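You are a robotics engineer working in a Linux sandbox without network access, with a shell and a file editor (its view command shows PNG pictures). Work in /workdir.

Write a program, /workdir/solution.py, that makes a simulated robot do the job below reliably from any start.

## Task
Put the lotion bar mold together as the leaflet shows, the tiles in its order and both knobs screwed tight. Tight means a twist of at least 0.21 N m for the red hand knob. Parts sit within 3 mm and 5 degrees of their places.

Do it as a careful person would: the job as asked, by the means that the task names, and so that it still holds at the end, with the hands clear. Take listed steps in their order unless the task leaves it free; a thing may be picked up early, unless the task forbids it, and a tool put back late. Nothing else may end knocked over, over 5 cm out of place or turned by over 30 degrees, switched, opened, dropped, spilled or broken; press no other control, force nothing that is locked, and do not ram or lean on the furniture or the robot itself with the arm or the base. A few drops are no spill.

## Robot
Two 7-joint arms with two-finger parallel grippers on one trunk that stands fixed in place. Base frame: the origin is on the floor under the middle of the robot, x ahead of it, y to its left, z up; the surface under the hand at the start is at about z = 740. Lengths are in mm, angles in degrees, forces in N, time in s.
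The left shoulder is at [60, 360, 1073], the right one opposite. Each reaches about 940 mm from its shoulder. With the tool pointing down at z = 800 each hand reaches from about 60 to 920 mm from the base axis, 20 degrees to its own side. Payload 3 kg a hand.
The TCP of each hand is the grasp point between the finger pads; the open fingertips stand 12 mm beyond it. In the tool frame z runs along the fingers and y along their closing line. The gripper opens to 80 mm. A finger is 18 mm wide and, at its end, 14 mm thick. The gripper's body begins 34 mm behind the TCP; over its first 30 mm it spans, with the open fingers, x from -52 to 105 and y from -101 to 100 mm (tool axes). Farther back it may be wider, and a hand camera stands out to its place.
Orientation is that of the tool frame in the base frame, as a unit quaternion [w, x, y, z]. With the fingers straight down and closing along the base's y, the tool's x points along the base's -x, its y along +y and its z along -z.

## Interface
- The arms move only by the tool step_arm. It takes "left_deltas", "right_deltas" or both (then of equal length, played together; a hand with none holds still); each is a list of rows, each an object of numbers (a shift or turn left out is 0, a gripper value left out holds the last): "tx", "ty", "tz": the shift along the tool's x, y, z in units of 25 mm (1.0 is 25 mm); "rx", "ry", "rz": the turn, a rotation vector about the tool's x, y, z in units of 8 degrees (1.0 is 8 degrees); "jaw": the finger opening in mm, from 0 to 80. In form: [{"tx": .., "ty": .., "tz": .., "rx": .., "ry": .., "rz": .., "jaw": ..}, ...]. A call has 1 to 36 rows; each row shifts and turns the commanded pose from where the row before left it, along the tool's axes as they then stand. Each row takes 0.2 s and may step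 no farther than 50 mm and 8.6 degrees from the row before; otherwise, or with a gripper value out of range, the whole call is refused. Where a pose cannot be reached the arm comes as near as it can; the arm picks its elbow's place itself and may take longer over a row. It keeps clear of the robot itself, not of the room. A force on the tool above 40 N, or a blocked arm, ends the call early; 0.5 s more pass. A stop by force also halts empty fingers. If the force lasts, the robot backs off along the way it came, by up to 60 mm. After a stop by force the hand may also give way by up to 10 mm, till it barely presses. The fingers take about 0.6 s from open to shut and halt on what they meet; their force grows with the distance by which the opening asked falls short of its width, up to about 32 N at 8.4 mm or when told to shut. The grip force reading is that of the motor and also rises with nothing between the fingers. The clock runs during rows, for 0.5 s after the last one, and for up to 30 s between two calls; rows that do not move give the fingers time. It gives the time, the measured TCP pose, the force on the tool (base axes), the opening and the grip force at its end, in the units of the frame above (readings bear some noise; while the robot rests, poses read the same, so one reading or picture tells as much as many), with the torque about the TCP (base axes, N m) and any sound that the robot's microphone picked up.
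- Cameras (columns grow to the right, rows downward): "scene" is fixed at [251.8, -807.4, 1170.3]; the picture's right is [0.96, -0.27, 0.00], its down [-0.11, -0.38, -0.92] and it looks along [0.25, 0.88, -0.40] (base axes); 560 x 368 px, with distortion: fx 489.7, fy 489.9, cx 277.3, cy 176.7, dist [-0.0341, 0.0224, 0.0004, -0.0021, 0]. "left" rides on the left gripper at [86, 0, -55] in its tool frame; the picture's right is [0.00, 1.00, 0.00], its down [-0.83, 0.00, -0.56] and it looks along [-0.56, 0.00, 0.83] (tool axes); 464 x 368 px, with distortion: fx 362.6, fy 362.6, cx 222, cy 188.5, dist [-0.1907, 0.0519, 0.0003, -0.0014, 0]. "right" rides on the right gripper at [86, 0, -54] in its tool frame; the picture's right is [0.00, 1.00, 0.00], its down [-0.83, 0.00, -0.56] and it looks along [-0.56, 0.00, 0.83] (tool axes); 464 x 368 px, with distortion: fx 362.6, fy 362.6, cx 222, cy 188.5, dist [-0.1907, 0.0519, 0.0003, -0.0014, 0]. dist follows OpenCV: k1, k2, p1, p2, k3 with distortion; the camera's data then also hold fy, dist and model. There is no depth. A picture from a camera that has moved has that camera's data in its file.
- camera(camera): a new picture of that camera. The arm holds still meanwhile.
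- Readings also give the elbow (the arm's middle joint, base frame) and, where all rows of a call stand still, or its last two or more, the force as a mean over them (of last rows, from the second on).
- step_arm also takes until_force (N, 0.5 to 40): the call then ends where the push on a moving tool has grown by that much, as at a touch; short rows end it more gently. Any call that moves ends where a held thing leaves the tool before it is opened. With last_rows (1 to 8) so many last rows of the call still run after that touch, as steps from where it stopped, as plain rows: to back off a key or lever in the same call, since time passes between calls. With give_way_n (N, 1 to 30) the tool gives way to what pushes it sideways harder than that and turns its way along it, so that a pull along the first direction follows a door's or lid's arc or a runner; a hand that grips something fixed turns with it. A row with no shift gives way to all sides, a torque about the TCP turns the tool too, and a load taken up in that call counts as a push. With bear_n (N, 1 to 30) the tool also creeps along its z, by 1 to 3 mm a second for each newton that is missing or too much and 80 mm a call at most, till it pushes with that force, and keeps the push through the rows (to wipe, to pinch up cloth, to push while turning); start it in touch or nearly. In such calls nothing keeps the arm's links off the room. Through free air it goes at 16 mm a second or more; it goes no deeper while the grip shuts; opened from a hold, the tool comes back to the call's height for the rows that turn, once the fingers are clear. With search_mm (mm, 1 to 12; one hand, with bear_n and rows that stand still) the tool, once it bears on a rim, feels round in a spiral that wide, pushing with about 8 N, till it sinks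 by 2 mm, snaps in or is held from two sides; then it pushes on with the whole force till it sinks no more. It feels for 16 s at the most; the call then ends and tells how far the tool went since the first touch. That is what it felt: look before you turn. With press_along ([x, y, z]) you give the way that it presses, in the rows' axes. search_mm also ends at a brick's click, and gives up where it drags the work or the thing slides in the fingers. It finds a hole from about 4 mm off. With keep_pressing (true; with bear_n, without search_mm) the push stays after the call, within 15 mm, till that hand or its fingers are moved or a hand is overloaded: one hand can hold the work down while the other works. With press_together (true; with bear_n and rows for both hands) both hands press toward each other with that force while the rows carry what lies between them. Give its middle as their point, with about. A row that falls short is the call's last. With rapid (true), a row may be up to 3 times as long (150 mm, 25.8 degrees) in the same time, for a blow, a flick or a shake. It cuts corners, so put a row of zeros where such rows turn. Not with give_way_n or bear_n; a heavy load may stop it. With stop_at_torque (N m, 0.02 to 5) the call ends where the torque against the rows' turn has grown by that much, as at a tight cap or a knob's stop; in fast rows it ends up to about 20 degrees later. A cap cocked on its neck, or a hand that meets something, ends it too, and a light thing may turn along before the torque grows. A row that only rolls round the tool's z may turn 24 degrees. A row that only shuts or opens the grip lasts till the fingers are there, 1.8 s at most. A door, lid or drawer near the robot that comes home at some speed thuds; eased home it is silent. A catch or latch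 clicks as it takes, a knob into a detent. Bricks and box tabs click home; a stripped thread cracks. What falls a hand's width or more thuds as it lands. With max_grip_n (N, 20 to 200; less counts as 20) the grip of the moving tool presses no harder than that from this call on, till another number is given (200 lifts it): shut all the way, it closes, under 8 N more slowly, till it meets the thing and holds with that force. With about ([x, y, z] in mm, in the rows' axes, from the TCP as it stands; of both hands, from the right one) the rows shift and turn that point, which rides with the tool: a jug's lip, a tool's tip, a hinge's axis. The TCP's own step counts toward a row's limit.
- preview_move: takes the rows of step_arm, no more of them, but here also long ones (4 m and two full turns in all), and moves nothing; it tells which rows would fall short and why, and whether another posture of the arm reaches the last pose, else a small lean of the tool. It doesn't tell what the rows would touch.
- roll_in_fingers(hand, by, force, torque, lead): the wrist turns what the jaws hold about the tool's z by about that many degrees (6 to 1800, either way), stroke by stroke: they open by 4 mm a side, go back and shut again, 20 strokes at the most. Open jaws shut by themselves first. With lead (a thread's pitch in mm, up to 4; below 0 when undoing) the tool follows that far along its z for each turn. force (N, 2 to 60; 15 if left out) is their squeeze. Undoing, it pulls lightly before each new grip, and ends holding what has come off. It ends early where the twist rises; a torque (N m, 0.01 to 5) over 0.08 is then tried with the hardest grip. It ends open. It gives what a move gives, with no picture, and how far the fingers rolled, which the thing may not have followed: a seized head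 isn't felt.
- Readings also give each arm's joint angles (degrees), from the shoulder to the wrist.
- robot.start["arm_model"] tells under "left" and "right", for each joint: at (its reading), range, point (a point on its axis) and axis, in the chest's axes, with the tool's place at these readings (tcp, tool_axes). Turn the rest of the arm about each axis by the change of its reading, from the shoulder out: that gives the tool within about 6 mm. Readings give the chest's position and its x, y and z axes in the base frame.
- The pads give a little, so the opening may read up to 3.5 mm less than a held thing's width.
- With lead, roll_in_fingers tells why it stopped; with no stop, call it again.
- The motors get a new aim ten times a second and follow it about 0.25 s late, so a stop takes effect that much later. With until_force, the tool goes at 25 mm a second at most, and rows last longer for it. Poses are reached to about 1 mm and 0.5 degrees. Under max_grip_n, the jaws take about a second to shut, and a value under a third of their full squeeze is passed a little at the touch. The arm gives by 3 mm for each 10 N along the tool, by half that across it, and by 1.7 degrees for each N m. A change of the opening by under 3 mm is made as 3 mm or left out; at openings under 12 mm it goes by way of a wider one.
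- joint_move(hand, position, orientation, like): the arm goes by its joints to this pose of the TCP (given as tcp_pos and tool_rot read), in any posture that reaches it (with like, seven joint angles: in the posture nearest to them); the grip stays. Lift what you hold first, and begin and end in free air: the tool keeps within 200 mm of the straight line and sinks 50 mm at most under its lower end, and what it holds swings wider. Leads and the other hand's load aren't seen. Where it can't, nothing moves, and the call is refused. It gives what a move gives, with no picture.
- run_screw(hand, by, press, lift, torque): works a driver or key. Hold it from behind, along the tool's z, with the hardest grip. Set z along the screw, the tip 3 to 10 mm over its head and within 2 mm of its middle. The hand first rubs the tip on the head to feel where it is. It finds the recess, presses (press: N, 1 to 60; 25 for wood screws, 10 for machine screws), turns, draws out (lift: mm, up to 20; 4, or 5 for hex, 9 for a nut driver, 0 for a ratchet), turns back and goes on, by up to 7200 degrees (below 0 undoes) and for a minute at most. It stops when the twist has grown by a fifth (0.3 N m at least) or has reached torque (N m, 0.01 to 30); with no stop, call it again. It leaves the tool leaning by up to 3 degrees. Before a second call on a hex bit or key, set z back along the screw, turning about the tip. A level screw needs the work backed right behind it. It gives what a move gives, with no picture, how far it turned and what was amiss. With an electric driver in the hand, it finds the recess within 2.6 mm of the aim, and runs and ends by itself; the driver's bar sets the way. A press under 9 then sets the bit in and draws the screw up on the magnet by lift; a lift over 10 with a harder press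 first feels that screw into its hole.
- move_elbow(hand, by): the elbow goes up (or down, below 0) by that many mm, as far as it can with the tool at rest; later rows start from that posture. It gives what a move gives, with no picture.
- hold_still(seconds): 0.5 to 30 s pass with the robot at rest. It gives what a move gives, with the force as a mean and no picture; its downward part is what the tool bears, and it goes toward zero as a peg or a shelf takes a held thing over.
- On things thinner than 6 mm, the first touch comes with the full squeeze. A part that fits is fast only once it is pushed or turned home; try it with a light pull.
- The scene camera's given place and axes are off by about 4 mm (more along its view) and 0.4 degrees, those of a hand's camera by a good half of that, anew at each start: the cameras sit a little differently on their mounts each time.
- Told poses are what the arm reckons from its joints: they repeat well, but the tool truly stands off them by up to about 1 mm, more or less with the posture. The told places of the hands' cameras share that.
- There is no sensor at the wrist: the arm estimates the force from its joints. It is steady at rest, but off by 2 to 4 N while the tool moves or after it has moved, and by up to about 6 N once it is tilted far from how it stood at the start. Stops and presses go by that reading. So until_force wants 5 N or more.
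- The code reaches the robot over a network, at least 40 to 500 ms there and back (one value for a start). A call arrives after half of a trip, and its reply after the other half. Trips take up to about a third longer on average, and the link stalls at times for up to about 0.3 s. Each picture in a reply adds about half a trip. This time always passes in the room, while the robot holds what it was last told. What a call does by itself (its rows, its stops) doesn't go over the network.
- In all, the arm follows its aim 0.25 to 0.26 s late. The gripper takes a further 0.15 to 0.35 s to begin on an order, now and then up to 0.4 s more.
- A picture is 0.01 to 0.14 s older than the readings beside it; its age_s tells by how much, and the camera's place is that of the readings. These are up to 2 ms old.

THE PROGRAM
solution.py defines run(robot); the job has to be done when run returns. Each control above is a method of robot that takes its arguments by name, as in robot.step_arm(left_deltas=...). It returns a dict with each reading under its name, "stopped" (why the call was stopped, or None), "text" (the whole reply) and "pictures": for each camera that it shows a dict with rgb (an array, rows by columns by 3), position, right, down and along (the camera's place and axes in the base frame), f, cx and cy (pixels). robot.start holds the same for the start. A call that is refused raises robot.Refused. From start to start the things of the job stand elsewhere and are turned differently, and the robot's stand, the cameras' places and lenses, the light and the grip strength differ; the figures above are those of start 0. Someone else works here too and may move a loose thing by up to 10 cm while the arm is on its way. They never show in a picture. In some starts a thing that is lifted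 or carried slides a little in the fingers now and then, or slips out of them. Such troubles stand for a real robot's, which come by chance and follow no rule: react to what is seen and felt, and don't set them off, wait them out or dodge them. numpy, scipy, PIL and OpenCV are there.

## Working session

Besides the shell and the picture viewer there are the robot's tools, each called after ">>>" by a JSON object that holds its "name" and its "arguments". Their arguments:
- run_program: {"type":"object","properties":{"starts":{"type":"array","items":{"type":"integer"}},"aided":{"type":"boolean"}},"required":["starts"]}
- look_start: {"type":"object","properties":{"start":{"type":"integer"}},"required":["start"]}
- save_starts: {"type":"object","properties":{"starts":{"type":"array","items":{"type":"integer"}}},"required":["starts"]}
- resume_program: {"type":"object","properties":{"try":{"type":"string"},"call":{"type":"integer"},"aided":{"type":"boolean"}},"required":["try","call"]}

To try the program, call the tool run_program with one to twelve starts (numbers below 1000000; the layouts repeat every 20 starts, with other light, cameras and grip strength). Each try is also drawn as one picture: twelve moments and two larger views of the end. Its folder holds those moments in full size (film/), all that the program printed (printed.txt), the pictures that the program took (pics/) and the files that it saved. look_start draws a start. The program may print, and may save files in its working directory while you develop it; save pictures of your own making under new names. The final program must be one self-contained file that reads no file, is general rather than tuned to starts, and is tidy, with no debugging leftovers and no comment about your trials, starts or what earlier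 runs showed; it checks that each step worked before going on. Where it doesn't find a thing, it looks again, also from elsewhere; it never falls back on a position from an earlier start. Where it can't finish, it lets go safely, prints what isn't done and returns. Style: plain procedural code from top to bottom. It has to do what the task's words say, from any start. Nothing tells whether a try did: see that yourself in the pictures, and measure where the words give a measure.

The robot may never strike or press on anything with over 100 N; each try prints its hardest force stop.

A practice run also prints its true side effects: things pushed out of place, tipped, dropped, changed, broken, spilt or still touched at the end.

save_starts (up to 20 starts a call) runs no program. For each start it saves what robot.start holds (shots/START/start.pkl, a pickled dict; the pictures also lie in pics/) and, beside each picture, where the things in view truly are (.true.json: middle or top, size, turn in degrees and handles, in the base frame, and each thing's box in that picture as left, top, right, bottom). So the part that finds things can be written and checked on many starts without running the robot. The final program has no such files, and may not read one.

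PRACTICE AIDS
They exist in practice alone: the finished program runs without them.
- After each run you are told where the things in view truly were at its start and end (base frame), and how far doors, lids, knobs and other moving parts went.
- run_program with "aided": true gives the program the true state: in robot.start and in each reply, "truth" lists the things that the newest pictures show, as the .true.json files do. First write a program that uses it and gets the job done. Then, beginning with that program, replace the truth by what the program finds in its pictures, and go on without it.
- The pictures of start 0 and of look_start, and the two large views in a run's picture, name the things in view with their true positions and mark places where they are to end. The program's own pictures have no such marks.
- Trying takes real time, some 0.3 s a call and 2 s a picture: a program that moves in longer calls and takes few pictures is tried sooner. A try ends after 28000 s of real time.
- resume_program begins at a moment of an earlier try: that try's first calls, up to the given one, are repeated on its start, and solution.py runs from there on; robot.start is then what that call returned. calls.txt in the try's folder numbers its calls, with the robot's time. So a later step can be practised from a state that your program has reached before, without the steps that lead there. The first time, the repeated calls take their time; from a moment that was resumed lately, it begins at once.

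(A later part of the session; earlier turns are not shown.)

```bash
cd /workdir && cat src/h_measure*
```

```text
# ---------------------------------------------------------------- surveying and measuring

STOCK = {("frame", "dark"): 1, ("wall", "pale"): 2, ("end", "teal"): 2, ("divider", "pale"): 4, ("knob", "red"): 2,
         **{("tile", colour): 1 for colour in TILE_COLOURS}}
LOOKOUTS = {"left": ((430, 290, 1110, 28), (530, 420, 1110, 28), (530, 160, 1110, 28), (560, 130, 1060, 5), (560, 380, 1060, 5)),
            "right": ((430, -110, 1110, 28), (530, -240, 1110, 28), (530, 20, 1110, 28), (560, 50, 1060, 5), (560, -200, 1060, 5))}
# how far over its seat a part begins to engage
ENTRY = {"tile": 5, "wall": 6, "end": 38, "divider": 38, "frame": 21, "knob": 13}
# while the mold's fit is poorer than the first figure, a search of that handicap and width follows
MOLD_SEARCHES = ((1, 0, None), (1, 0, (1, 1, 3, 0, 0, 0.4)), (0.75, 0.06, (5, 5, 2, 0, 0, 1)),
                 (0.55, 0.07, (12, 12, 0, 0, 0, 5)), (0.52, 0.1, (28, 28, 0, 0, 0, 10)))


def new_thing(kind, pose, colour=None):
    return {"kind": kind, "pose": pose, "colour": colour, "seat": None, "inspected": False, "trouble": {"left": 0.0, "right": 0.5}}


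def seated(job):
    return [thing for thing in job["things"] if thing["seat"] is not None]


def loose(job, kind, colour):
    return [thing for thing in job["things"] if (thing["kind"], thing["colour"]) == (kind, colour) and thing["seat"] is None]


def missing(job, kind, colour):
    """How many parts of a kind are nowhere to be seen."""
    return STOCK[kind, colour] - sum((thing["kind"], thing["colour"]) == (kind, colour) for thing in job["things"])


def mold_shape(job, but=None):
    return joined([(SHAPES[thing["kind"]], thing["seat"]) for thing in seated(job) if thing is not but])


def standing(pose):
    return flat_pose(*pose[:2, 3], BOARD_TOP, heading(pose))


def move_mold(job, pose):
    """Notes where the mold stands, flat on the board."""
    for thing in seated(job):
        thing["pose"] = standing(pose) @ thing["seat"]


def overview(job):
    """Pictures of the whole table from both hands; each round takes them from other places."""
    views, angle = [], 2.4 * job["rounds"]
    aside = shift(50 * np.sin(angle), 50 * np.cos(angle) - 50, 0)
    for arm in job["arms"]:
        own = []
        for x, y, z, tilt in LOOKOUTS[arm["hand"]]:
            travel(job, arm, aside @ tool_pose(x, y, z, 25 * np.sin(angle), tilt), jaw=OPEN)
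            own.append(look(arm))
        if arm["mount"] is MOUNT:
            arm["mount"], arm["gain"] = camera_mount(own), white_balance(own)
        views += [make_view(view["picture"], view["opening"], arm["mount"], arm["gain"]) for view in own]
    job["rounds"] += 1
    return views


def stripe_in_front(views, pose):
    """The base's pose, turned so that its red stripe lies at its -y."""
    def redness(turned):
        points = apply(turned, [(x, -46, BASE_TOP) for x in range(-90, 91, 5)])
        return sum((sample(colour_map(view, "red"), project(view, points)[None])[0] * in_sight(view, points, ())).sum()
                   for view in views)
    return max((pose, pose @ turn(z=180)), key=redness)


def find_scene(job, views):
    """Finds the leaflet and the board. Tells whether both were found."""
    leaflet, order = read_leaflet(views)
    board = find_board(views)
    if leaflet is not None and board is not None:
        job["order"], job["board"] = order, new_thing("board", board)
        job["things"] = [new_thing("leaflet", leaflet), job["board"]]
    return job["board"] is not None


def find_mold(job, views):
    """Finds the base with what sits on it, wherever it stands."""
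    others = obstacles([thing for thing in job["things"] if thing["kind"] == "leaflet"])
    if any(thing["kind"] == "frame" for thing in seated(job)):
        places = rectangles(overhead(views, "dark", BOARD_TOP + MOLD_TOP + FRAME_THICK, others), (296, 78), WINDOW, 4)
    else:
        wood = overhead(views, "wood", BOARD_TOP + BASE_TOP, others)
        places = rectangles(wood, (300, 100), WINDOW if len(seated(job)) > 3 else (0, 0), 4)
    form, found = mold_shape(job) if job["base"] else SHAPES["base"], []
    for score, x, y, yaw in places:
        guess = stripe_in_front(views, flat_pose(x, y, BOARD_TOP, yaw))
        pose, share = fit(views, form, guess, others, search=(6, 6, 6, 0, 0, 0), freedom=(5, 5, 5, 0.3, 0.3, 3))
        if share > 0.4:
            found.append((score * share, stripe_in_front(views, standing(pose))))
    if found and job["base"] is None:
        job["base"] = dict(new_thing("base", np.eye(4)), seat=np.eye(4))
        job["things"].append(job["base"])
    if found:
        move_mold(job, max(found, key=lambda pair: pair[0])[1])


def find_loose(job, views):
    """Forgets the loose parts and finds them anew."""
    job["things"] = [thing for thing in job["things"] if thing["colour"] is None or thing["seat"] is not None]
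    for kind, colour in STOCK:
        count = missing(job, kind, colour)
        others = obstacles([thing for thing in job["things"] if thing["kind"] in ("leaflet", "base", "wall")
                            or thing["seat"] is not None])
        poses = find_parts(views, kind, colour, count, others) if count else []
        for pose in poses:
            if kind not in LIES and abs(pose[2, 3] - BOARD_TOP - RESTS[kind][0]) < 6:
                pose = shift(z=RESTS[kind][0]) @ standing(pose)
            stands = [length(difference(pose, thing["pose"])[:3]) for thing in job["things"] if thing["kind"] == kind + " stand"]
            if kind not in LIES and len(seated(job)) == 1 and len(stands) < count and min(stands, default=99) > 25:
                job["things"].append(new_thing(kind + " stand", pose))
                stands.append(0)
            job["things"].append(dict(new_thing(kind, pose, colour), inspected=min(stands, default=99) < 4))


def find_fallen(job, views, kind, colour):
    """Looks closely at the places where a larger part may lie or lean. Tells whether it was at one of them."""
    for pose in fallen_poses(views, job["things"], kind, colour):
        part = new_thing(kind, pose, colour)
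        job["things"].append(part)
        if inspect(job, part):
            return True
        job["things"].pop()
    return False


def viewpoints(job, arm, target, distance):
    """Two tool poses from which the camera sees the target from different sides."""
    others, points, poses = obstacles(job["things"]), hand_points(OPEN)[::3], []
    for yaw, tilt in itertools.product(range(0, 360, 15), (0, 15)):
        tool = tool_pose(0, 0, 0, yaw, tilt)
        camera = tool @ MOUNT
        tool[:3, 3] = target - distance * camera[:3, 2] - camera[:3, 3]
        eye = {"camera": tool @ MOUNT}
        blocked = any(hidden(eye, target[None] + (0, 0, 12), form, pose, 0)[0] and length(pose[:3, 3] - target) > 25
                      for form, pose in others)
        if room(apply(tool, points), others) > 20:
            poses.append((effort(arm["hand"], tool) + tilt / 15 + 3 * blocked, yaw, tool))
    pairs = [(a[0] + b[0], a[2], b[2]) for a, b in itertools.combinations(poses, 2) if abs(wrapped(a[1] - b[1])) >= 75]
    return min(pairs, key=lambda pair: pair[0], default=(np.inf,))


def look_around(job, target, distance):
    """Pictures of the target from two sides, by the empty hand that gets there best."""
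    ways = [(viewpoints(job, arm, target, distance), arm) for arm in job["arms"] if arm["load"] is None]
    (cost, *poses), arm = min(ways, key=lambda pair: pair[0][0] + (pair[1]["pose"][2, 3] > HIGH + 40))
    views = []
    for pose in sorted(poses, key=lambda pose: length(difference(pose, arm["pose"])[3:])) if cost < np.inf else ():
        travel(job, arm, pose, jaw=OPEN)
        views.append(look(arm))
    return views


def mold_in_view(job, views, but=None, slack=0.01):
    """The base's pose as these pictures show it, or None. Its edges repeat, so a near fit goes before a far one."""
    form, others = mold_shape(job, but), obstacles(job["things"], *(thing for thing in seated(job) if thing is not but))
    pose, score, freedom = None, 0.0, (4, 4, 1, 0.2, 0.2, 2)
    for enough, handicap, search in MOLD_SEARCHES:
        if views and score < enough:
            found, share = fit(views, form, job["base"]["pose"], others, search, freedom, slack=slack)
            if handicap > 0.06:
                found, share = fit(views, form, found, others, (5, 5, 0, 0, 0, 2), freedom, slack=slack)
            pose, score = max((pose, score), (found, share - handicap), key=lambda result: result[1])
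    if score < 0.36:
        return None
    move_mold(job, pose)
    return pose


def measure_mold(job):
    """Measures the base and what sits on it from close by. Tells whether it was there."""
    return mold_in_view(job, look_around(job, apply(job["base"]["pose"], (0, 0, BASE_TOP)), 260), slack=SLACK) is not None


def survey(job):
    """Looks over the whole table, and finds the mold and the loose parts anew. Tells whether the mold was found."""
    views = overview(job)
    if job["board"] is None and not find_scene(job, views):
        return False
    find_mold(job, views)
    if job["base"] is None:
        return False
    there = measure_mold(job)
    find_loose(job, views)
    for kind, colour in STOCK:
        while kind not in LIES and missing(job, kind, colour) and find_fallen(job, views, kind, colour):
            pass
    return there


def blob(view, colour, point, reach):
    """The patch of a colour that lies nearest to a point, or None if there is none within reach."""
    mask = cv2.morphologyEx(np.uint8(colour_map(view, colour) > 0), cv2.MORPH_CLOSE, np.ones((3, 3)))
    _, labels, stats, centres = cv2.connectedComponentsWithStats(cv2.morphologyEx(mask, cv2.MORPH_OPEN, np.ones((3, 3))))
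    scale = view["focal"][0] / length(point - view["camera"][:3, 3])
    distances = np.linalg.norm(centres - project(view, point[None]), axis=1) / scale
    distances[(stats[:, cv2.CC_STAT_AREA] < 150 * scale ** 2) | (np.arange(len(stats)) == 0)] = np.inf
    return labels == distances.argmin() if distances.min() < reach else None


def overlap(views, masks, kind, pose):
    """How well the part's outline at this pose covers the patches: the shared area over the joint area."""
    shares = []
    for view, mask in zip(views, masks):
        corners = cv2.convexHull(np.int32(16 * project(view, apply(pose, SHAPES[kind]["points"]))))
        drawn = cv2.fillConvexPoly(np.zeros(mask.shape, np.uint8), corners, 1, shift=4) > 0
        shares.append(np.count_nonzero(drawn & mask) / np.count_nonzero(drawn | mask))
    return np.mean(shares)


def hole_shows(views, pose):
    """Above 0 where a knob's dark hole shows as it should at this pose, below 0 where it is missing."""
    votes = []
    for view in views:
        sight = apply(inverse(pose), view["camera"][:3, 3])
        hole, ring = (sample(view["smooth"][..., 0], project(view, apply(pose, circle(0, 0, 0, radius, 16)[0][:, :3]))[None]).mean()
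                      for radius in (2.2, 6.7))
        votes.append(np.clip(5 * (0.85 - hole / ring), -1, 1) * (sight[2] < -0.4 * length(sight)))
    return np.mean(votes)


def lying_pose(views, kind, colour, near, others):
    """The pose of a tile or knob near a point, whichever way up it lies, or None."""
    masks = [blob(view, colour, near, 45) for view in views]
    if any(mask is None for mask in masks):
        return None
    matrix, pull = 0.001 * np.eye(3), 0.001 * near
    for view, mask in zip(views, masks):
        eye = view["camera"][:3, 3]
        ray = on_level(view, np.argwhere(mask).mean(0)[::-1], TABLE)[0] - eye
        across = np.eye(3) - np.outer(ray, ray) / (ray @ ray)
        matrix, pull = matrix + across, pull + across @ eye
    middle = np.linalg.solve(matrix, pull)
    results = []
    for rest in LIES[kind]:
        guesses = [shift(*middle) @ turn(z=yaw) @ rest @ inverse(shift(*MIDDLE[kind])) for yaw in range(0, 360, 10)]
        guess = max(guesses, key=lambda pose: overlap(views, masks, kind, pose))
        pose, share = fit(views, SHAPES[kind], guess, others, (2, 2, 2, 0, 0, 6), (4, 4, 4, 10, 10, 10), slack=SLACK)
        hole = hole_shows(views, pose) if kind == "knob" else 0
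        results.append((share + 2 * overlap(views, masks, kind, pose) + 0.3 * hole, pose))
    score, pose = max(results, key=lambda result: result[0])
    if lean(pose) < (4 if kind == "tile" else 9):
        pose = flat_pose(*pose[:3, 3], heading(pose))
    return pose if score > 1.9 else None


def laid_flat(views, kind, pose, others):
    """A plate's pose, made level if its middle is so low that it must lie flat on the board or the table."""
    x, y, z = apply(pose, MIDDLE[kind])
    for level in np.array([BOARD_TOP, TABLE]) + PLATES[kind][1] / 2:
        if abs(pose[2, 1]) > 0.98 and abs(z - level) < 3:
            guess = flat_pose(x, y, level, heading(pose)) @ turn(x=90 * np.sign(pose[2, 1])) @ inverse(shift(*MIDDLE[kind]))
            return fit(views, SHAPES[kind], guess, others, (3, 0, 4, 0, 1, 0), (4, 0.3, 4, 0.2, 3, 0.2), slack=SLACK)[0]
    return pose


def resting_pose(views, things, kind, colour, guess):
    """The pose of a larger part near guess, whichever way it stands, lies or leans, or None."""
    pose, share = best_fits(views, kind, colour, [guess], obstacles(things), (4, 4, 4, 4, 0, 0))[0]
    if share < 0.75 or lean(pose) > 4:
        pose, share = fallen_pose(views, things, kind, colour, guess)
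    if kind in PLATES:
        pose = laid_flat(views, kind, pose, obstacles(things))
    if kind == "frame" and lean(pose) > 90:
        pose = rolled(kind, pose, 180)
    if lean(pose) < 3:
        pose = flat_pose(*pose[:3, 3], heading(pose))
    return pose if share > 0.55 else None


def inspect(job, part):
    """Looks closely at how a part lies. Tells whether it was there."""
    kind, rest = part["kind"], [thing for thing in job["things"] if thing is not part]
    near = apply(part["pose"], MIDDLE[kind])
    views = look_around(job, near, 260 if kind in ("wall", "frame") else 200)
    if not views:
        return False
    if kind in LIES:
        pose = lying_pose(views, kind, part["colour"], near, obstacles(rest))
    else:
        pose = resting_pose(views, rest, kind, part["colour"], part["pose"])
    if pose is not None:
        part["pose"], part["inspected"] = pose, True
    return pose is not None


def remeasure(job, views, part, reach):
    """Corrects a resting part's pose, as far as it is free to lie otherwise. Tells whether it was there."""
    others, tilt = obstacles(job["things"], part), 2 if abs(wrapped(lean(part["pose"]), 90)) > 2 else 0.15
    rise = 3.5 if tilt > 1 or part["kind"] in LIES else 0.8
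    level = turn(*rotation_vector(inverse(part["pose"]))) @ turn(z=heading(part["pose"]))
    pose, share = fit(views, SHAPES[part["kind"]], part["pose"], others, search=(reach, reach, rise, 0, 0, reach / 2),
                      freedom=(reach, reach, rise, tilt, tilt, reach), pivot=level, slack=SLACK)
    there = (share > (0.3 if part["kind"] == "knob" else 0.5)
             and colour_share(views, part["kind"], part["colour"], pose, others) > 0.6)
    if there:
        part["pose"] = pose
    return there


def measure_load(arm, views):
    """Corrects the held part's pose in the hand: as gripped, slid, or slid and turned. Tells whether it is there."""
    part, pads, results = arm["load"], inverse(arm["held"]) @ shift(z=5), []
    in_hand = [dict(view, tool=np.eye(4), camera=arm["mount"]) for view in views]
    down = -views[-1]["tool"][2, :3] * (1, 0, 1)
    for handicap, slid, search, (x, z, pitch) in ((0, 0, None, (0.6, 0.6, 0.4)), (0.1, 0, (0, 0, 8, 0, 0, 0), (0.6, 6, 0.4)),
                                                  (0.15, 14, (0, 0, 7, 0, 0, 0), (1, 6, 1)),
                                                  (0.18, 4, (2, 0, 12, 0, 12, 0), (1.5, 6, 8))):
        pose, share = fit(in_hand, SHAPES[part["kind"]], shift(*slid * down) @ arm["held"], (), search,
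                          (x, 0.25, z, 0.15, pitch, 0.15), pads)
        results.append((share * colour_share(in_hand, part["kind"], part["colour"], pose, ()) - handicap, pose))
    score, pose = max(results, key=lambda result: result[0])
    if score > 0.2:
        part["pose"], arm["held"] = views[-1]["tool"] @ pose, pose
    return score > 0.2


def misfit(job, views, part, seat):
    """The pose of a part that is in or over its seat, in the seat's frame, or None."""
    part["pose"] = job["base"]["pose"] @ seat
    mold = mold_in_view(job, views, part)
    if mold is None:
        return None
    form, others, half = SHAPES[part["kind"]], obstacles(job["things"], part), ENTRY[part["kind"]] / 2
    if part["kind"] == "knob":
        freedom = (2, 2, 3, 2, 2, 8)
        pose, _ = max((fit(views, form, mold @ seat @ flat_pose(0, 0, 5, yaw), others, (3, 3, 6, 0, 0, 0), freedom)
                       for yaw in range(-24, 25, 12)), key=lambda result: result[1])
        part["pose"], share = fit(views, form, pose, others, (0.5, 0.5, 0.5, 0, 0, 8), freedom)
    else:
        freedom = (2, 2, 3, 2, 2, 2)
        home, share = fit(views, form, mold @ seat, others, None, freedom)
        part["pose"], share = max((home, share + 0.05), fit(views, form, mold @ seat @ shift(z=half), others,
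                                                            (3, 3, half + 2, 0, 4, 0), freedom), key=lambda result: result[1])
    return inverse(mold @ seat) @ part["pose"] if share > 0.45 else None
```

```bash
cd /workdir && cat src/i_job*
```

```text
# ---------------------------------------------------------------- the job

PRESS_AT = {"tile": [(0, 0, TILE_THICK)], "wall": [(x, 0, WALL_HEIGHT) for x in (-80, 80)],
            "end": [(x, 0, PLATE_HEIGHT) for x in (-16, 16)], "divider": [(x, 0, PLATE_HEIGHT) for x in (-16, 16)],
            "frame": [(x, 0, FRAME_THICK) for x in (-110, 110)]}
# a part that stays less than this over its seat is well started in it
STARTED = {"tile": 4, "wall": 4.5, "end": 16, "divider": 16, "frame": 10, "knob": 10}
KNOB_SEATS = [shift(u, 0, MOLD_TOP + FRAME_THICK) for u in (STUD_AT, -STUD_AT)]
THREAD = 1.25


def let_go(arm, width, back=35):
    """Opens the fingers a little and draws them back off the part."""
    move(arm, jaw=min(max(width + RELEASE_GAP, arm["opening"]), OPEN), rest=2)
    arm["load"] = None
    move(arm, arm["aim"] @ shift(z=-back), pace=12)


def holding(arm, width):
    return width - min(4, width / 2) < arm["opening"] < width + 5


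def pick(job, plan):
    """Grips and lifts the part. Tells how it went: "held", "again" or "lost"."""
    arm, part, grip, width = plan["arm"], plan["part"], plan["grip"], plan["width"]
    planned = part["pose"]
    if not travel(job, arm, raised(shift(z=70) @ planned @ grip, HOVER), jaw=OPEN):
        part["trouble"][arm["hand"]] += 10
        return "again"
    views = [look(arm)]
    if not remeasure(job, views, part, 5):
        return "lost"
    if length(difference(part["pose"], planned)) > 8:
        return "again"
    closing = (part["pose"] @ grip)[:3, 1]
    above = shift(*(22 * ((0, 0, 1) - closing[2] * closing)))
    move(arm, jaw=min(width + PICK_GAP, OPEN), rest=0)
    move(arm, above @ part["pose"] @ grip, pace=15, rest=2)
    if not remeasure(job, views + [look(arm)], part, 1.5):
        return "lost"
    move(arm, part["pose"] @ grip, pace=5, until_force=10)
    if length(difference(arm["pose"], part["pose"] @ grip)[:3]) > 3:
        part["trouble"][arm["hand"]] += 2
        move(arm, above @ arm["aim"], pace=10)
        return "lost"
    miss = inverse(part["pose"] @ grip) @ arm["pose"]
    arm["load"], arm["held"] = part, inverse(grip @ shift(miss[0, 3], 0, miss[2, 3]) @ turn(y=rotation_vector(miss)[1]))
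    stand = vacant_stand(job, part)
    if stand and length(difference(stand["pose"], part["pose"])[:3]) < 6:
        stand["pose"] = flat_pose(*part["pose"][:3, 3], heading(part["pose"]))
    move(arm, jaw=0, rest=2)
    if not holding(arm, width):
        let_go(arm, max(width, arm["opening"]))
        return "lost"
    for giver in job["arms"]:
        if giver is not arm and giver["load"]:
            let_go(giver, giver["opening"] + 6, back=80)
    move(arm, shift(z=25) @ arm["aim"], pace=8)
    return "held"


def set_down(job, arm, width, attitude=np.eye(4)):
    """Sets the load down: in a stand if it is held so that it can go there, else on a free spot of the board."""
    part = arm["load"]
    stand = vacant_stand(job, part) if lean(arm["held"]) > 140 and width < 20 else None
    if stand:
        goal = min((stand["pose"] @ turn(z=flip) @ inverse(arm["held"]) for flip in (0, 180)),
                   key=lambda tool: effort(arm["hand"], tool))
    else:
        goal = free_spot(job, arm, attitude)
    level = stand["pose"][2, 3] if stand else BOARD_TOP
    travel(job, arm, shift(z=20) @ goal)
    if holding(arm, width):
        measure_load(arm, [look(arm)])
        move(arm, shift(z=level - 1 - bottom(part["kind"], goal @ arm["held"])) @ goal, pace=4, until_force=7)
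    part["pose"] = arm["pose"] @ arm["held"]
    let_go(arm, width + 6)


def line_up(job, arm, seat, width):
    """Brings the load over its seat. Gives the tool's pose with the load seated, or None."""
    entry, goal = ENTRY[arm["load"]["kind"]], job["base"]["pose"] @ seat @ inverse(arm["held"])
    if not travel(job, arm, shift(z=entry + 35) @ goal):
        return None
    views = [look(arm)]
    for _ in range(3):
        move(arm, shift(z=entry + 11) @ goal, pace=6, until_force=15)
        views.append(look(arm))
        mold = mold_in_view(job, views[-2:], slack=SLACK) if holding(arm, width) and measure_load(arm, views[-2:]) else None
        if mold is None:
            return None
        goal = mold @ seat @ inverse(arm["held"])
        error = difference(goal, views[-1]["tool"])
        if length(error[:2]) < 2.5 and length(error[3:]) < 2:
            break
    return goal


def bear_down(arm, **options):
    rows = {arm["hand"] + "_deltas": [{} for _ in range(8)]}
    take_reading(arm, arm["robot"].step_arm(**rows, bear_n=10, press_along=(-arm["pose"][2, :3]).tolist(), **options))
    arm["aim"] = arm["pose"]


def push_home(arm, goal, width):
    """Lowers the load into its seat; if it sticks, presses, and then feels round. Gives how far short it stays."""
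    kind = arm["load"]["kind"]
    move(arm, shift(z=ENTRY[kind] + 3) @ goal, pace=5)
    move(arm, shift(z=-2) @ goal, pace=3, until_force=8, rest=0)
    for limit, options in ((1.5, {}), (3, {"search_mm": 3})):
        if arm["pose"][2, 3] - goal[2, 3] > limit + 8 * (kind == "knob") and holding(arm, width):
            bear_down(arm, **options)
    return arm["pose"][2, 3] - goal[2, 3]


def sits(part, seat, off):
    """Tells whether a part is in its seat, and notes it; a knob need only be on its stud."""
    if off is None or lean(off) > 3.5:
        return False
    if part["kind"] == "knob":
        there, place = length(off[:2, 3]) < 3 and off[2, 3] < 9, flat_pose(0, 0, off[2, 3], heading(off))
    else:
        errors = apply(off, PRESS_AT[part["kind"]]) - PRESS_AT[part["kind"]]
        there = length(errors.mean(0)[:2]) < 2.4 and -4 < errors[:, 2].max() < 2 and abs(heading(off)) < 3.5
        place = shift(*off[:2, 3])
    if there:
        part["seat"] = seat @ place
    return there


def press(job, arm, tool, depth, force, way=None):
    """Sets the shut fingers on what lies at tool or up to depth under it; with a way, they drag it along."""
    if travel(job, arm, raised(shift(z=20) @ tool, HOVER), jaw=0):
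        move(arm, shift(z=8) @ tool, pace=10)
        move(arm, shift(z=-depth) @ tool, pace=3, until_force=force, rest=0)
        if way is not None:
            move(arm, shift(z=-2.5) @ arm["pose"], pace=2)
            move(arm, shift(*way) @ arm["aim"], pace=4, until_force=15)
        move(arm, shift(z=30) @ arm["pose"], pace=12)


def see_home(job, part, seat):
    """Looks at a part from two sides, and presses it down if it sticks. Tells "seated", "again" or "lost"."""
    middle = apply(job["base"]["pose"] @ seat, np.mean(PRESS_AT.get(part["kind"], [MIDDLE["knob"]]), axis=0))
    for presses_left in (2, 1, 0):
        off = misfit(job, look_around(job, middle, 260 if part["kind"] in ("wall", "frame") else 200), part, seat)
        if off is None:
            return "lost"
        if sits(part, seat, off):
            return "seated"
        if length(off[:2, 3]) > 3 or off[2, 3] > STARTED[part["kind"]] or part["kind"] == "knob" or not presses_left:
            return "again"
        _, arm, tool = pressing(job, part, max(apply(part["pose"], PRESS_AT[part["kind"]]), key=lambda point: point[2]))
        press(job, arm, tool, ENTRY[part["kind"]] + 5, 20)


def insert(job, plan):
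    """Puts the load into its seat. Tells "seated", "again" or "lost"."""
    arm, part, seat, width = plan["arm"], plan["part"], plan["seat"], plan["width"]
    for _ in range(3):
        goal = line_up(job, arm, seat, width) if holding(arm, width) else None
        if not holding(arm, width):
            part["pose"], arm["load"] = arm["pose"] @ arm["held"], None
            return "lost"
        if goal is None:
            break
        if push_home(arm, goal, width) < STARTED[part["kind"]]:
            let_go(arm, width)
            return see_home(job, part, seat)
        move(arm, shift(z=ENTRY[part["kind"]] + 11) @ goal, pace=6)
    part["trouble"][arm["hand"]] += 2
    set_down(job, arm, width)
    measure_mold(job)
    return "lost"


def hand_over(job, plan):
    """Holds a plate upright in the air, and has the other hand take and insert it. Tells how it went, as insert does."""
    giver, part, then = plan["arm"], plan["part"], plan["then"]
    swing(giver, plan["shown"])
    for _ in range(3):
        if not holding(giver, plan["width"]) or length(difference(giver["pose"], plan["shown"])) > 10:
            break
        part["pose"] = giver["pose"] @ giver["held"]
        swing(then["arm"], shift(z=120) @ part["pose"] @ then["grip"])
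        if pick(job, then) == "held":
            return insert(job, then)
    park(job, then["arm"])
    swing(giver, tool_pose(*HAND_OVER))
    set_down(job, giver, plan["width"])
    return "lost"


def cheapest(plans):
    return min(filter(None, plans), key=lambda plan: plan["cost"], default=None)


def choose(job, parts, seat):
    """The best plan for one of the parts: straight to the seat, else by way of a free spot or of the other hand."""
    best, fallen = None, [part for part in parts if part["kind"] in PLATES and lean(part["pose"]) > 8]
    for part in sorted(parts, key=lambda part: length(difference(part["pose"], job["base"]["pose"] @ seat)[:2])):
        best = seat_plan(job, part, seat, best["cost"] - 1 if best else 25) or best
    if best is None or best["cost"] > 9:
        other = cheapest(regrip_plan(job, part) for part in parts if part["kind"] in LIES)
        best = other if other and (best is None or other["cost"] + 6 < best["cost"]) else best
    return best or cheapest([hand_over_plan(job, part, seat) for part in fallen] + [clearing_plan(job, part) for part in fallen])


def on_mold(job, part):
    """Tells whether a part lies on or over the base."""
    points = apply(inverse(job["base"]["pose"]) @ part["pose"], SHAPES[part["kind"]]["inner"])
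    return ((np.abs(points[:, :2]) < (150, 45)).all(1) & (points[:, 2] > BASE_TOP)).any()


def check_walls(job):
    """Till an end holds them, the walls can be knocked over in their grooves; such a one counts as loose again."""
    kinds = [thing["kind"] for thing in seated(job)]
    for wall in [thing for thing in seated(job) if thing["kind"] == "wall" and "end" not in kinds]:
        if see_home(job, wall, wall["seat"]) != "seated":
            wall["seat"] = None


def search_for(job, part):
    """Looks for a tile or knob where it was last; failing that, and for any other part, all over the table."""
    kind, colour = part["kind"], part["colour"]
    if kind in LIES:
        part["pose"] = shift(z=BOARD_TOP - bottom(kind, part["pose"])) @ part["pose"]
    if kind not in LIES or not inspect(job, part):
        check_walls(job)
        survey(job)
        if missing(job, kind, colour):
            survey(job)
        for other in loose(job, kind, colour):
            other["inspected"] &= length(difference(other["pose"], part["pose"])[:2]) > 25


def found_in_seat(job, kind, colour, seat):
    """Looks for a missing part in its seat. Tells whether it is seated there."""
    part = new_thing(kind, job["base"]["pose"] @ seat, colour)
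    job["things"].append(part)
    outcome = see_home(job, part, seat)
    if outcome == "lost":
        job["things"].pop()
    return outcome == "seated"


def carry(job, plan):
    """Takes the load where the plan says. Tells "seated", "again" or "lost"."""
    if "then" in plan:
        return hand_over(job, plan)
    if plan["seat"] is not None:
        return insert(job, plan)
    set_down(job, plan["arm"], plan["width"], plan["attitude"])
    return "lost"


def mount(job, kind, colour, seat):
    """Gets a part of this kind into the seat, first of all one that lies on the mold. Tells whether it did."""
    misses, dragged, done = 0, np.zeros(3), len(seated(job))
    for attempt in range(15):
        if len(seated(job)) < done:
            break
        if attempt and missing(job, kind, colour) and found_in_seat(job, kind, colour, seat):
            return True
        parts = [part for part in loose(job, kind, colour) if part["inspected"] or inspect(job, part)]
        parts = [part for part in parts if on_mold(job, part) and attempt < 8] or parts
        plan = choose(job, parts, seat)
        if parts and kind not in LIES and (plan is None or misses > 2):
            plan, misses = drag_plan(job, parts[attempt % len(parts)], seat, dragged) or plan, 0
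        if plan is None:
            survey(job)
            continue
        if "way" in plan:
            press(job, plan["arm"], plan["tool"], 12, 8, plan["way"])
            outcome, dragged = "lost", plan["way"]
        else:
            outcome = pick(job, plan)
            misses = 0 if outcome == "held" else misses + 1
        if outcome == "held":
            outcome = carry(job, plan)
        if outcome == "seated":
            return True
        if outcome != "again":
            search_for(job, plan["part"])
    return False


def occupant(job, kind, seat):
    """The part of this kind that is in the seat, or None."""
    parts = [thing for thing in seated(job) if thing["kind"] == kind]
    return next((part for part in parts if length(difference(part["seat"], seat)[:2]) < 10), None)


def knob_stays(job, arm, knob, seat):
    """Measures a knob on its stud anew; if it has come off, looks for it."""
    if sits(knob, seat, misfit(job, [look(arm)], knob, seat)) or see_home(job, knob, seat) == "seated":
        return True
    knob["seat"] = None
    search_for(job, knob)
    return False


def turn_knob(job, knob, seat):
    """Screws a knob on by some turns with the hardest grip. Tells whether it is down and turns no further."""
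    tools = [tool_pose(*apply(knob["pose"], (0, 0, 16)), yaw) for yaw in range(0, 360, 15)]
    arm, tool = min(itertools.product(job["arms"], tools), key=lambda pair: effort(pair[0]["hand"], pair[1]))
    travel(job, arm, shift(z=35) @ tool, jaw=48)
    if not knob_stays(job, arm, knob, seat):
        return False
    before = inverse(seat) @ knob["seat"]
    tool[:3, 3] = apply(knob["pose"], (0, 0, 16))
    if not (travel(job, arm, shift(z=35) @ tool, jaw=48) and move(arm, tool, pace=6, until_force=10)):
        move(arm, shift(z=35) @ tool, pace=12)
        return False
    angle = 210.0 + 60 * int(np.clip((before[2, 3] - 2) * 6 / THREAD, 0, 11))
    reply = arm["robot"].roll_in_fingers(hand=arm["hand"], by=angle, lead=THREAD, force=60, torque=0.6)
    take_reading(arm, reply)
    arm["aim"] = arm["pose"]
    let_go(arm, 32)
    if not knob_stays(job, arm, knob, seat):
        return False
    after = inverse(seat) @ knob["seat"]
    tried = abs(wrapped(reply["fingers rolled"], 60)) > 20 or "twist" in (reply["stopped"] or "")
    return tried and after[2, 3] < 3 and abs(wrapped(heading(before) - heading(after), 60)) < 10


def tighten(job):
    """Screws the knobs down by turns, since one alone would lever the frame up. Tells whether both are tight."""
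    tight = 0
    for seat in 14 * KNOB_SEATS:
        if not (occupant(job, "knob", seat) or mount(job, "knob", "red", seat)):
            break
        tight = tight + 1 if turn_knob(job, occupant(job, "knob", seat), seat) else 0
        if tight == 2:
            break
    return tight == 2


def steps(job):
    """The leaflet's steps: a name, the part's kind and colour, and its seat. Plates go to the farthest seat first."""
    stands = [thing["pose"] for thing in job["things"] if thing["kind"] == "divider stand"]
    way = -1 if sum((inverse(job["base"]["pose"]) @ stand)[0, 3] for stand in stands) > 0 else 1
    return ([(f"{colour} tile", "tile", colour, flat_pose(PITCH * (i - 2), 0, BASE_TOP, 90)) for i, colour in enumerate(job["order"])]
            + [("wall", "wall", "pale", shift(0, v, WALL_FOOT)) for v in (WALL_AT, -WALL_AT)]
            + [("end", "end", "teal", flat_pose(way * u, 0, BASE_TOP, 90)) for u in (END_AT, -END_AT)]
            + [("divider", "divider", "pale", flat_pose(way * PITCH * u, 0, BASE_TOP, 90)) for u in (1.5, 0.5, -0.5, -1.5)]
            + [("clamp frame", "frame", "dark", shift(z=MOLD_TOP))] + [("knob", "knob", "red", seat) for seat in KNOB_SEATS])


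def open_steps(job, todo):
    return [(name, kind, colour, seat) for name, kind, colour, seat in todo if occupant(job, kind, seat) is None]


def prepare(job):
    """Surveys the table, again from elsewhere while something is missing. Tells whether the work can begin."""
    for _ in range(3):
        ready = survey(job)
        if ready and not any(missing(job, kind, colour) for kind, colour in STOCK):
            break
    return ready


def assemble(job):
    """Does the leaflet's steps in their order. Gives what isn't done, or None."""
    if not prepare(job):
        return "nothing is put together, as the leaflet, the board or the base wasn't found"
    todo, setbacks = steps(job), 0
    while open_steps(job, todo):
        done = len(seated(job))
        if not mount(job, *open_steps(job, todo)[0][1:]):
            setbacks += 1
            if len(seated(job)) >= done or setbacks > 3:
                return "still to be fitted and screwed down: " + ", ".join(step[0] for step in open_steps(job, todo))
    if not tighten(job):
        return "the knobs aren't tight"
    return None if measure_mold(job) else "the finished mold couldn't be checked"


def run(robot):
    job = {"arms": [new_arm(robot, hand) for hand in SIDE], "things": [], "board": None, "base": None, "rounds": 0}
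    try:
        undone = assemble(job)
    except robot.Refused as refusal:
        undone = f"the work was broken off, as the robot refused a call ({refusal})"
    for arm in job["arms"]:
        if arm["load"]:
            set_down(job, arm, arm["opening"])
        park(job, arm)
    print(f"Not done: {undone}." if undone else "The mold is put together and both knobs are tight.")
```

```bash
cd /workdir && cat dv.py ov.py res.py x_drop.py dev_log.py ed.py && python ov.py 2 2 029_start1004:76 029_start1004:77 029_start1004:78 029_start1004:79
```

```text
import glob,pickle,json,sys,time
for f in sorted(glob.glob('/workdir/src/[a-z]_*.py')): exec(compile(open(f).read(),f,'exec'))
np.set_printoptions(suppress=True,linewidth=200,precision=2)
def lv(run,n,mount=None):
    r=pickle.load(open(f'{run}/{n}.pkl','rb')); h,p=list(r['pictures'].items())[0]
    return make_view(p,r['read'][h+'_width'] if 'read' in r else 80,MOUNT if mount is None else mount)
def draw(view,items,scale=2,others=(),rot=True):
    im=cv2.resize(view['rgb'].astype(np.uint8)[:,:,::-1],None,fx=scale,fy=scale,interpolation=cv2.INTER_CUBIC)
    for i,(form,pose) in enumerate(items):
        pr=edge_probes(view,form,pose,[o for j,o in enumerate(items) if j!=i]+list(others),3)
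        if not len(pr['points']): continue
        off,w=nearest_edges(pr,1.5)
        for p,o,ww in zip(pr['pixels'],off,w):
            q=(p+0.5)*scale-0.5
            cv2.circle(im,(int(q[0]*16),int(q[1]*16)),14,(0,255,0) if abs(o)<0.8 and ww>0.2 else (0,0,255),-1,cv2.LINE_AA,4)
    return cv2.rotate(im,cv2.ROTATE_180) if rot else im
def sheet(ims,out,cols):
    ims=list(ims)
    while len(ims)%cols: ims.append(ims[0]*0)
    cv2.imwrite(out,np.vstack([np.hstack(ims[i:i+cols]) for i in range(0,len(ims),cols)]))
def vv(run,n,mount=None):
    r=pickle.load(open(f'{run}/v{n:03d}.pkl','rb'))
    v=make_view(r['picture'],r['opening'],r['mount'] if mount is None else mount,1.0 if r.get('gain') is None else r['gain']); v['hand']=r['hand']; v['truth']=r.get('truth'); v['n']=n
    return v
def survey_views(run):
    out=[]
    for ns in ((0,1,2,3),(4,5,6,7)):
        raw=[vv(run,n) for n in ns]; m=camera_mount(raw); g=white_balance(raw)
        for n in ns:
            r=pickle.load(open(f'{run}/v{n:03d}.pkl','rb')); v=make_view(r['picture'],r['opening'],m,g); v['gain']=g; out.append(v)
    return out
def truth(s):
    T={}
    for f in glob.glob(f'/workdir/shots/{s%20}/pics/*.true.json'):
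        d=json.load(open(f))
        for t in (d if isinstance(d,list) else d['things']):
            if t['centre'] not in [u['centre'] for u in T.get(t['name'],[])]: T.setdefault(t['name'],[]).append(t)
    return T
def srun(s): return f'/workdir/runs/{"008" if s<30 else "009"}_start{s}'
def fits(run):
    f=open(run+'/fits.pkl','rb'); out=[]
    while True:
        try: out.append(pickle.load(f))
        except EOFError: return out
def form_of(k): return SHAPES[k]
def state(run,call): return pickle.load(open(f'{run}/state{call:04d}.pkl','rb'))[1]
"""ov.py cols scale start:view ... : views with the last fits drawn"""
from dv import *
cols=int(sys.argv[1]); sc=float(sys.argv[2]); ims=[]
for a in sys.argv[3:]:
    r,n=a.split(':'); n=int(n); r=sorted(glob.glob(f'runs/*_start{r}'))[-1] if '_' not in r else 'runs/'+r
    best={}
    for ns,k,g,(p,s),o,kw in fits(r):
        if n==ns[-1] and (k not in best or s>best[k][1]): best[k]=(p,s,kw.get('form'),[(SHAPES[a],b) for a,b in o if a!='mold'])
    v=vv(r,n); im=draw(v,[],sc,rot=False)
    for k,(p,s,form,o) in best.items():
        form=SHAPES.get(k,form)
        if form is None: continue
        if p[2,3]<300: p=v['tool']@p
        pr=edge_probes(v,form,p,o,3)
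        if not len(pr['points']): continue
        off,w=nearest_edges(pr,1.5)
        for q,o_,ww in zip(pr['pixels'],off,w):
            q=(q+0.5)*sc-0.5
            cv2.circle(im,(int(q[0]*16),int(q[1]*16)),12,((0,255,0) if k!='mold' else (255,255,0)) if abs(o_)<1 and ww>0.3 else ((0,0,255) if k!='mold' else (255,0,255)),-1,cv2.LINE_AA,4)
    im=cv2.rotate(im,cv2.ROTATE_180); cv2.putText(im,a+' '+' '.join(f'{k}{b[1]:.2f}' for k,b in best.items()),(100,18),0,0.55,(0,255,255),2); ims.append(im)
sheet(ims,'tmp/a.png',cols)
"""res.py MOUNTS RUN:STATECALL[:RESUMECALL] ... [x_extra.py] : dev build that resumes from saved states (chosen by robot time); a later RESUMECALL starts with a survey"""
import sys,zlib,base64,re,subprocess
cases=[]
for a in sys.argv[2:]:
    if a.endswith('.py'): continue
    r,c,*l=a.split(':'); at=int(l[0]) if l else int(c)
    line=next(x for x in open(f'runs/{r}/calls.txt') if re.match(rf'\s*{at}\b',x))
    t=float(re.search(r'([\d.]+) s',line)[1])
    cases.append((t,at,bool(l),base64.b64encode(zlib.compress(open(f'runs/{r}/state{int(c):04d}.pkl','rb').read())).decode()))
    print(r,at,t)
open('tmp/state.py','w').write(f'_CASES = {cases!r}\n_MOUNTS = {int(sys.argv[1])}\n')
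subprocess.run(['./build.sh','dev_log.py','tmp/state.py']+[a for a in sys.argv[2:] if a.endswith('.py')])
# ---- experiment: lets parts fall on their way (never in the final program)
import random as _rnd
_DROP = {"kinds": {"divider": 0.3, "end": 0.4, "wall": 0.4, "frame": 0.5, "tile": 0.0, "knob": 0.2}, "armed": None, "done": set()}
_pick0, _move0, _mount0 = pick, move, mount
def pick(job, plan):
    r = _pick0(job, plan)
    key = len(seated(job))
    if not _DROP.get("seeded"): _rnd.seed(int(job["arms"][0]["mount"][0, 3] * 1e6)); _DROP["seeded"] = True
    if r == "held" and key not in _DROP["done"] and "truth" in plan["arm"]["robot"].start:
        _DROP["done"].add(key)
        if _rnd.random() < _DROP["kinds"][plan["part"]["kind"]]: _DROP["armed"] = _rnd.uniform(10, 140) if _rnd.random() < 0.75 else _rnd.uniform(140, 310)
    return r
def move(arm, *path, **k):
    if _DROP["armed"] is None or arm["load"] is None: return _move0(arm, *path, **k)
    far, _DROP["armed"] = _DROP["armed"], None
    poses = [arm["aim"]]
    for goal in path:
        if not np.allclose(goal, poses[-1]): poses += between(poses[-1], goal, 40.0)
    way = np.cumsum([length(difference(b, a)[:3]) for a, b in zip(poses, poses[1:])])
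    n = min(int(np.searchsorted(way, far)), len(way) - 1)
    rows = rows_through(poses)[:n + 3]
    rows[max(n - 1, 0)]["jaw"] = min(80, arm["opening"] + 14)
    take_reading(arm, arm["robot"].step_arm(**{arm["hand"] + "_deltas": rows}))
    take_reading(arm, arm["robot"].step_arm(**{arm["hand"] + "_deltas": [{"jaw": 0.0}, {}]}))
    arm["aim"] = arm["pose"]
    log("EVENT", f"DROP({far:.0f})")
    return False
def mount(job, kind, colour, seat):
    ok = _mount0(job, kind, colour, seat)
    if not ok: log("EVENT", "GAVEUP")
    return ok
# ---- development hooks
import pickle as _pk, time as _time, base64 as _b64, zlib as _zl
np.set_printoptions(suppress=True, linewidth=220, precision=2)
_LOG = open("log.txt", "w")
_N = {"view": 0, "call": 0, "t": 0}
def log(*a):
    print(f"[{_N['call']} {_N['t']:.0f}s]", *a, file=_LOG, flush=True)
class _Spy:
    def __init__(self, robot): self._r = robot; self.start = robot.start; self.Refused = robot.Refused
    def __getattr__(self, name):
        f = getattr(self._r, name)
        def g(**k):
            _N["call"] += 1
            try: r = f(**k)
            except self._r.Refused as e:
                log("EVENT REFUSED", name, str(e)[:200].replace(" ", "_")); raise
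            _N["t"] = r.get("time_s", _N["t"]); _N["last"] = r
            if name == "camera":
                _N["pic"] = r["pictures"]
                if "truth" in r: _N["truth"] = r["truth"]
            else:
                rest = " / ".join(l for l in r["text"].splitlines() if not l.startswith(("left_", "right_", "chest", "time_s", "stopped", "left joints", "right joints", "stops so far")))
                st = (r["stopped"] or "")
                if name not in ("step_arm", "joint_move") or rest or (st and "by as much as was asked" not in st):
                    log("  REPLY", name, {a: b for a, b in k.items() if "deltas" not in a}, st[:300], "|", rest)
            return r
        return g
def _short(x):
    if isinstance(x, np.ndarray) and x.shape == (4, 4): return f"<{x[:3,3].round(1)} h{heading(x):.1f} l{lean(x):.1f}>"
    if isinstance(x, dict) and "hand" in x and "aim" in x: return x["hand"]
    if isinstance(x, dict) and "kind" in x: return f"{x['colour']} {x['kind']} {_short(x['pose'])}"
    if isinstance(x, dict) and "grip" in x: return f"PLAN {_short(x['part'])} {x['arm']['hand']} cost {x.get('cost', 0):.1f} grip {_short(x['grip'])} w{x['width']} tilt {None if 'attitude' not in x else round(lean(x['attitude']))} seat {_short(x.get('seat'))}"
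    if isinstance(x, dict) and "way" in x: return f"DRAG {_short(x['part'])} {x['arm']['hand']} {_short(x['tool'])} {x['way']}"
    if isinstance(x, dict): return ""
    if isinstance(x, list) and len(x) > 4: return ""
    if isinstance(x, (list, tuple)): return "[" + " ".join(_short(y) for y in x[:6] if not isinstance(y, tuple)) + "]"
    if isinstance(x, float): return f"{x:.2f}"
    return str(x)
def _wrap(name, args=True):
    f = globals()[name]
    def g(*a, **k):
        t = _time.process_time(); r = f(*a, **k)
        log(name.upper(), *([_short(x) for x in a] if args else []), "->", _short(r), f"({_time.process_time() - t:.1f}s)")
        return r
    globals()[name] = g
for _n in ("choose", "pick", "insert", "sits", "push_home", "measure_mold", "inspect", "free_spot", "line_up", "misfit", "turn_knob", "search_for", "set_down", "see_home", "press", "drag_plan", "hand_over", "found_in_seat", "find_mold", "find_fallen", "fallen_pose"):
    if _n in globals(): _wrap(_n, _n not in ("choose", "pick", "insert", "hand_over"))
_move, _look, _new_arm = move, look, new_arm
def new_arm(robot, hand): return {"robot": _Spy(robot)} if "_CASES" in globals() else _new_arm(_Spy(robot), hand)
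def move(arm, *path, **k):
    goal = path[-1] if path else arm["aim"]
    ok = _move(arm, *path, **k)
    log(" move", arm["hand"][0], goal[:3, 3].round(1), "miss", difference(arm["pose"], goal), "F", arm["force"], "w", arm["opening"], "elb", np.round(_N["last"][arm["hand"] + "_elbow"]), "q", np.round(_N["last"][arm["hand"] + "_joint angles"]).astype(int), k, "" if ok else "NOT")
    return ok
def look(arm):
    v = _look(arm)
    v["n"] = _N["view"]; _N["view"] += 1
    _pk.dump({"picture": _N["pic"][arm["hand"]], "opening": arm["opening"], "mount": arm["mount"], "hand": arm["hand"], "truth": _N.get("truth"), "gain": arm.get("gain")}, open(f"v{v['n']:03d}.pkl", "wb"))
    log(" look", v["n"])
    return v
_swing = swing
def swing(arm, goal):
    _swing(arm, goal)
    log(" swing", arm["hand"][0], raised(goal, HIGH)[:3, 3].round(1), "miss", difference(arm["pose"], raised(goal, HIGH)), "q", np.round(arm["joints"]).astype(int))
_bear_down = bear_down
def bear_down(arm, **k):
    a = arm["pose"]; _bear_down(arm, **k); log("EVENT", ("search" if k else "bear") + "(" + ",".join(f"{x:.0f}" for x in difference(arm["pose"], a)[:3]) + ")")
_measure_load = measure_load
def measure_load(arm, views):
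    a = arm["held"]; r = _measure_load(arm, views); d = difference(arm["held"], a)
    if not r or length(d[:3]) > 2 or length(d[3:]) > 2: log("EVENT", f"slid({d[0]:.0f},{d[2]:.0f},{d[4]:.0f})" if r else "load-unseen")
    return r
_fit = fit
def _kind(form): return next((a for a, b in SHAPES.items() if b is form), "mold")
def fit(views, form, guess, others, search, freedom, pivot=np.eye(4), slack=0.01):
    k = dict(search=search, freedom=freedom, pivot=pivot, slack=slack)
    r = _fit(views, form, guess, others, **k)
    if all("n" in v for v in views):
        l = inverse(guess) @ r[0]
        log("   fit", _kind(form), [v["n"] for v in views], np.r_[l[:3, 3], rotation_vector(l)], round(r[1], 2))
        _pk.dump(([v["n"] for v in views], _kind(form), guess, r, [(_kind(f), p) for f, p in others], k), _FITLOG); _FITLOG.flush()
    return r
_FITLOG = open("fits.pkl", "wb")
_find_loose = find_loose
def find_loose(job, views):
    r = _find_loose(job, views)
    log("FOUND", "; ".join(f"{t['colour']} {t['kind']} {t['pose'][:3,3].round().astype(int)}" for t in job["things"] if t["colour"] and t["seat"] is None))
    return r
_mount = mount
def mount(job, kind, colour, *a):
    state = dict(job, arms=[{k: v for k, v in arm.items() if k != "robot"} for arm in job["arms"]])
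    _pk.dump((_N["call"], state), open(f"state{_N['call']:04d}.pkl", "wb"))
    log("MOUNT", kind, colour)
    return _mount(job, kind, colour, *a)
_choose = choose
def choose(job, parts, seat):
    state = dict(job, arms=[{k: v for k, v in arm.items() if k != "robot"} for arm in job["arms"]])
    _pk.dump((_N["call"], state), open(f"state{_N['call']:04d}.pkl", "wb"))
    return _choose(job, parts, seat)
_tighten = tighten
def tighten(job):
    state = dict(job, arms=[{k: v for k, v in arm.items() if k != "robot"} for arm in job["arms"]])
    _pk.dump((_N["call"], state), open(f"state{_N['call']:04d}.pkl", "wb"))
    log("MOUNT tighten")
    return _tighten(job)
_prepare, _steps = prepare, steps
def prepare(job):
    if "_CASES" not in globals(): return _prepare(job)
    start = job["arms"][0]["robot"].start
    _, at, later, blob = min(_CASES, key=lambda case: abs(case[0] - start["time_s"]))
    _, old = _pk.loads(_zl.decompress(_b64.b64decode(blob)))
    _N["call"] = at
    for arm, new in zip(old["arms"], job["arms"]): arm["robot"] = new["robot"]
    job.update(old)
    if later:
        for arm in job["arms"]:
            take_reading(arm, start); arm["aim"], arm["load"] = arm["pose"], None
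        survey(job)
    return True
def steps(job):
    todo = _steps(job)
    if "_CASES" not in globals(): return todo
    count = len(seated(job)) - 1 + _MOUNTS
    if count < len(todo): globals()["tighten"] = lambda job: True
    return todo[:count]
def sub(f,a,b,n=1):
    f=F(f); s=open(f).read(); assert s.count(a)>=1,(f,a); open(f,'w').write(s.replace(a,b) if n==0 else s.replace(a,b,n))
def cut(f,start,end,new):
    f=F(f); s=open(f).read(); i=s.index(start); j=s.index(end,i) if end else len(s); open(f,'w').write(s[:i]+new+s[j:])
def F(f):
    import glob
    return glob.glob(f'/workdir/src/{f}_*.py')[0] if len(f)==1 else f
```

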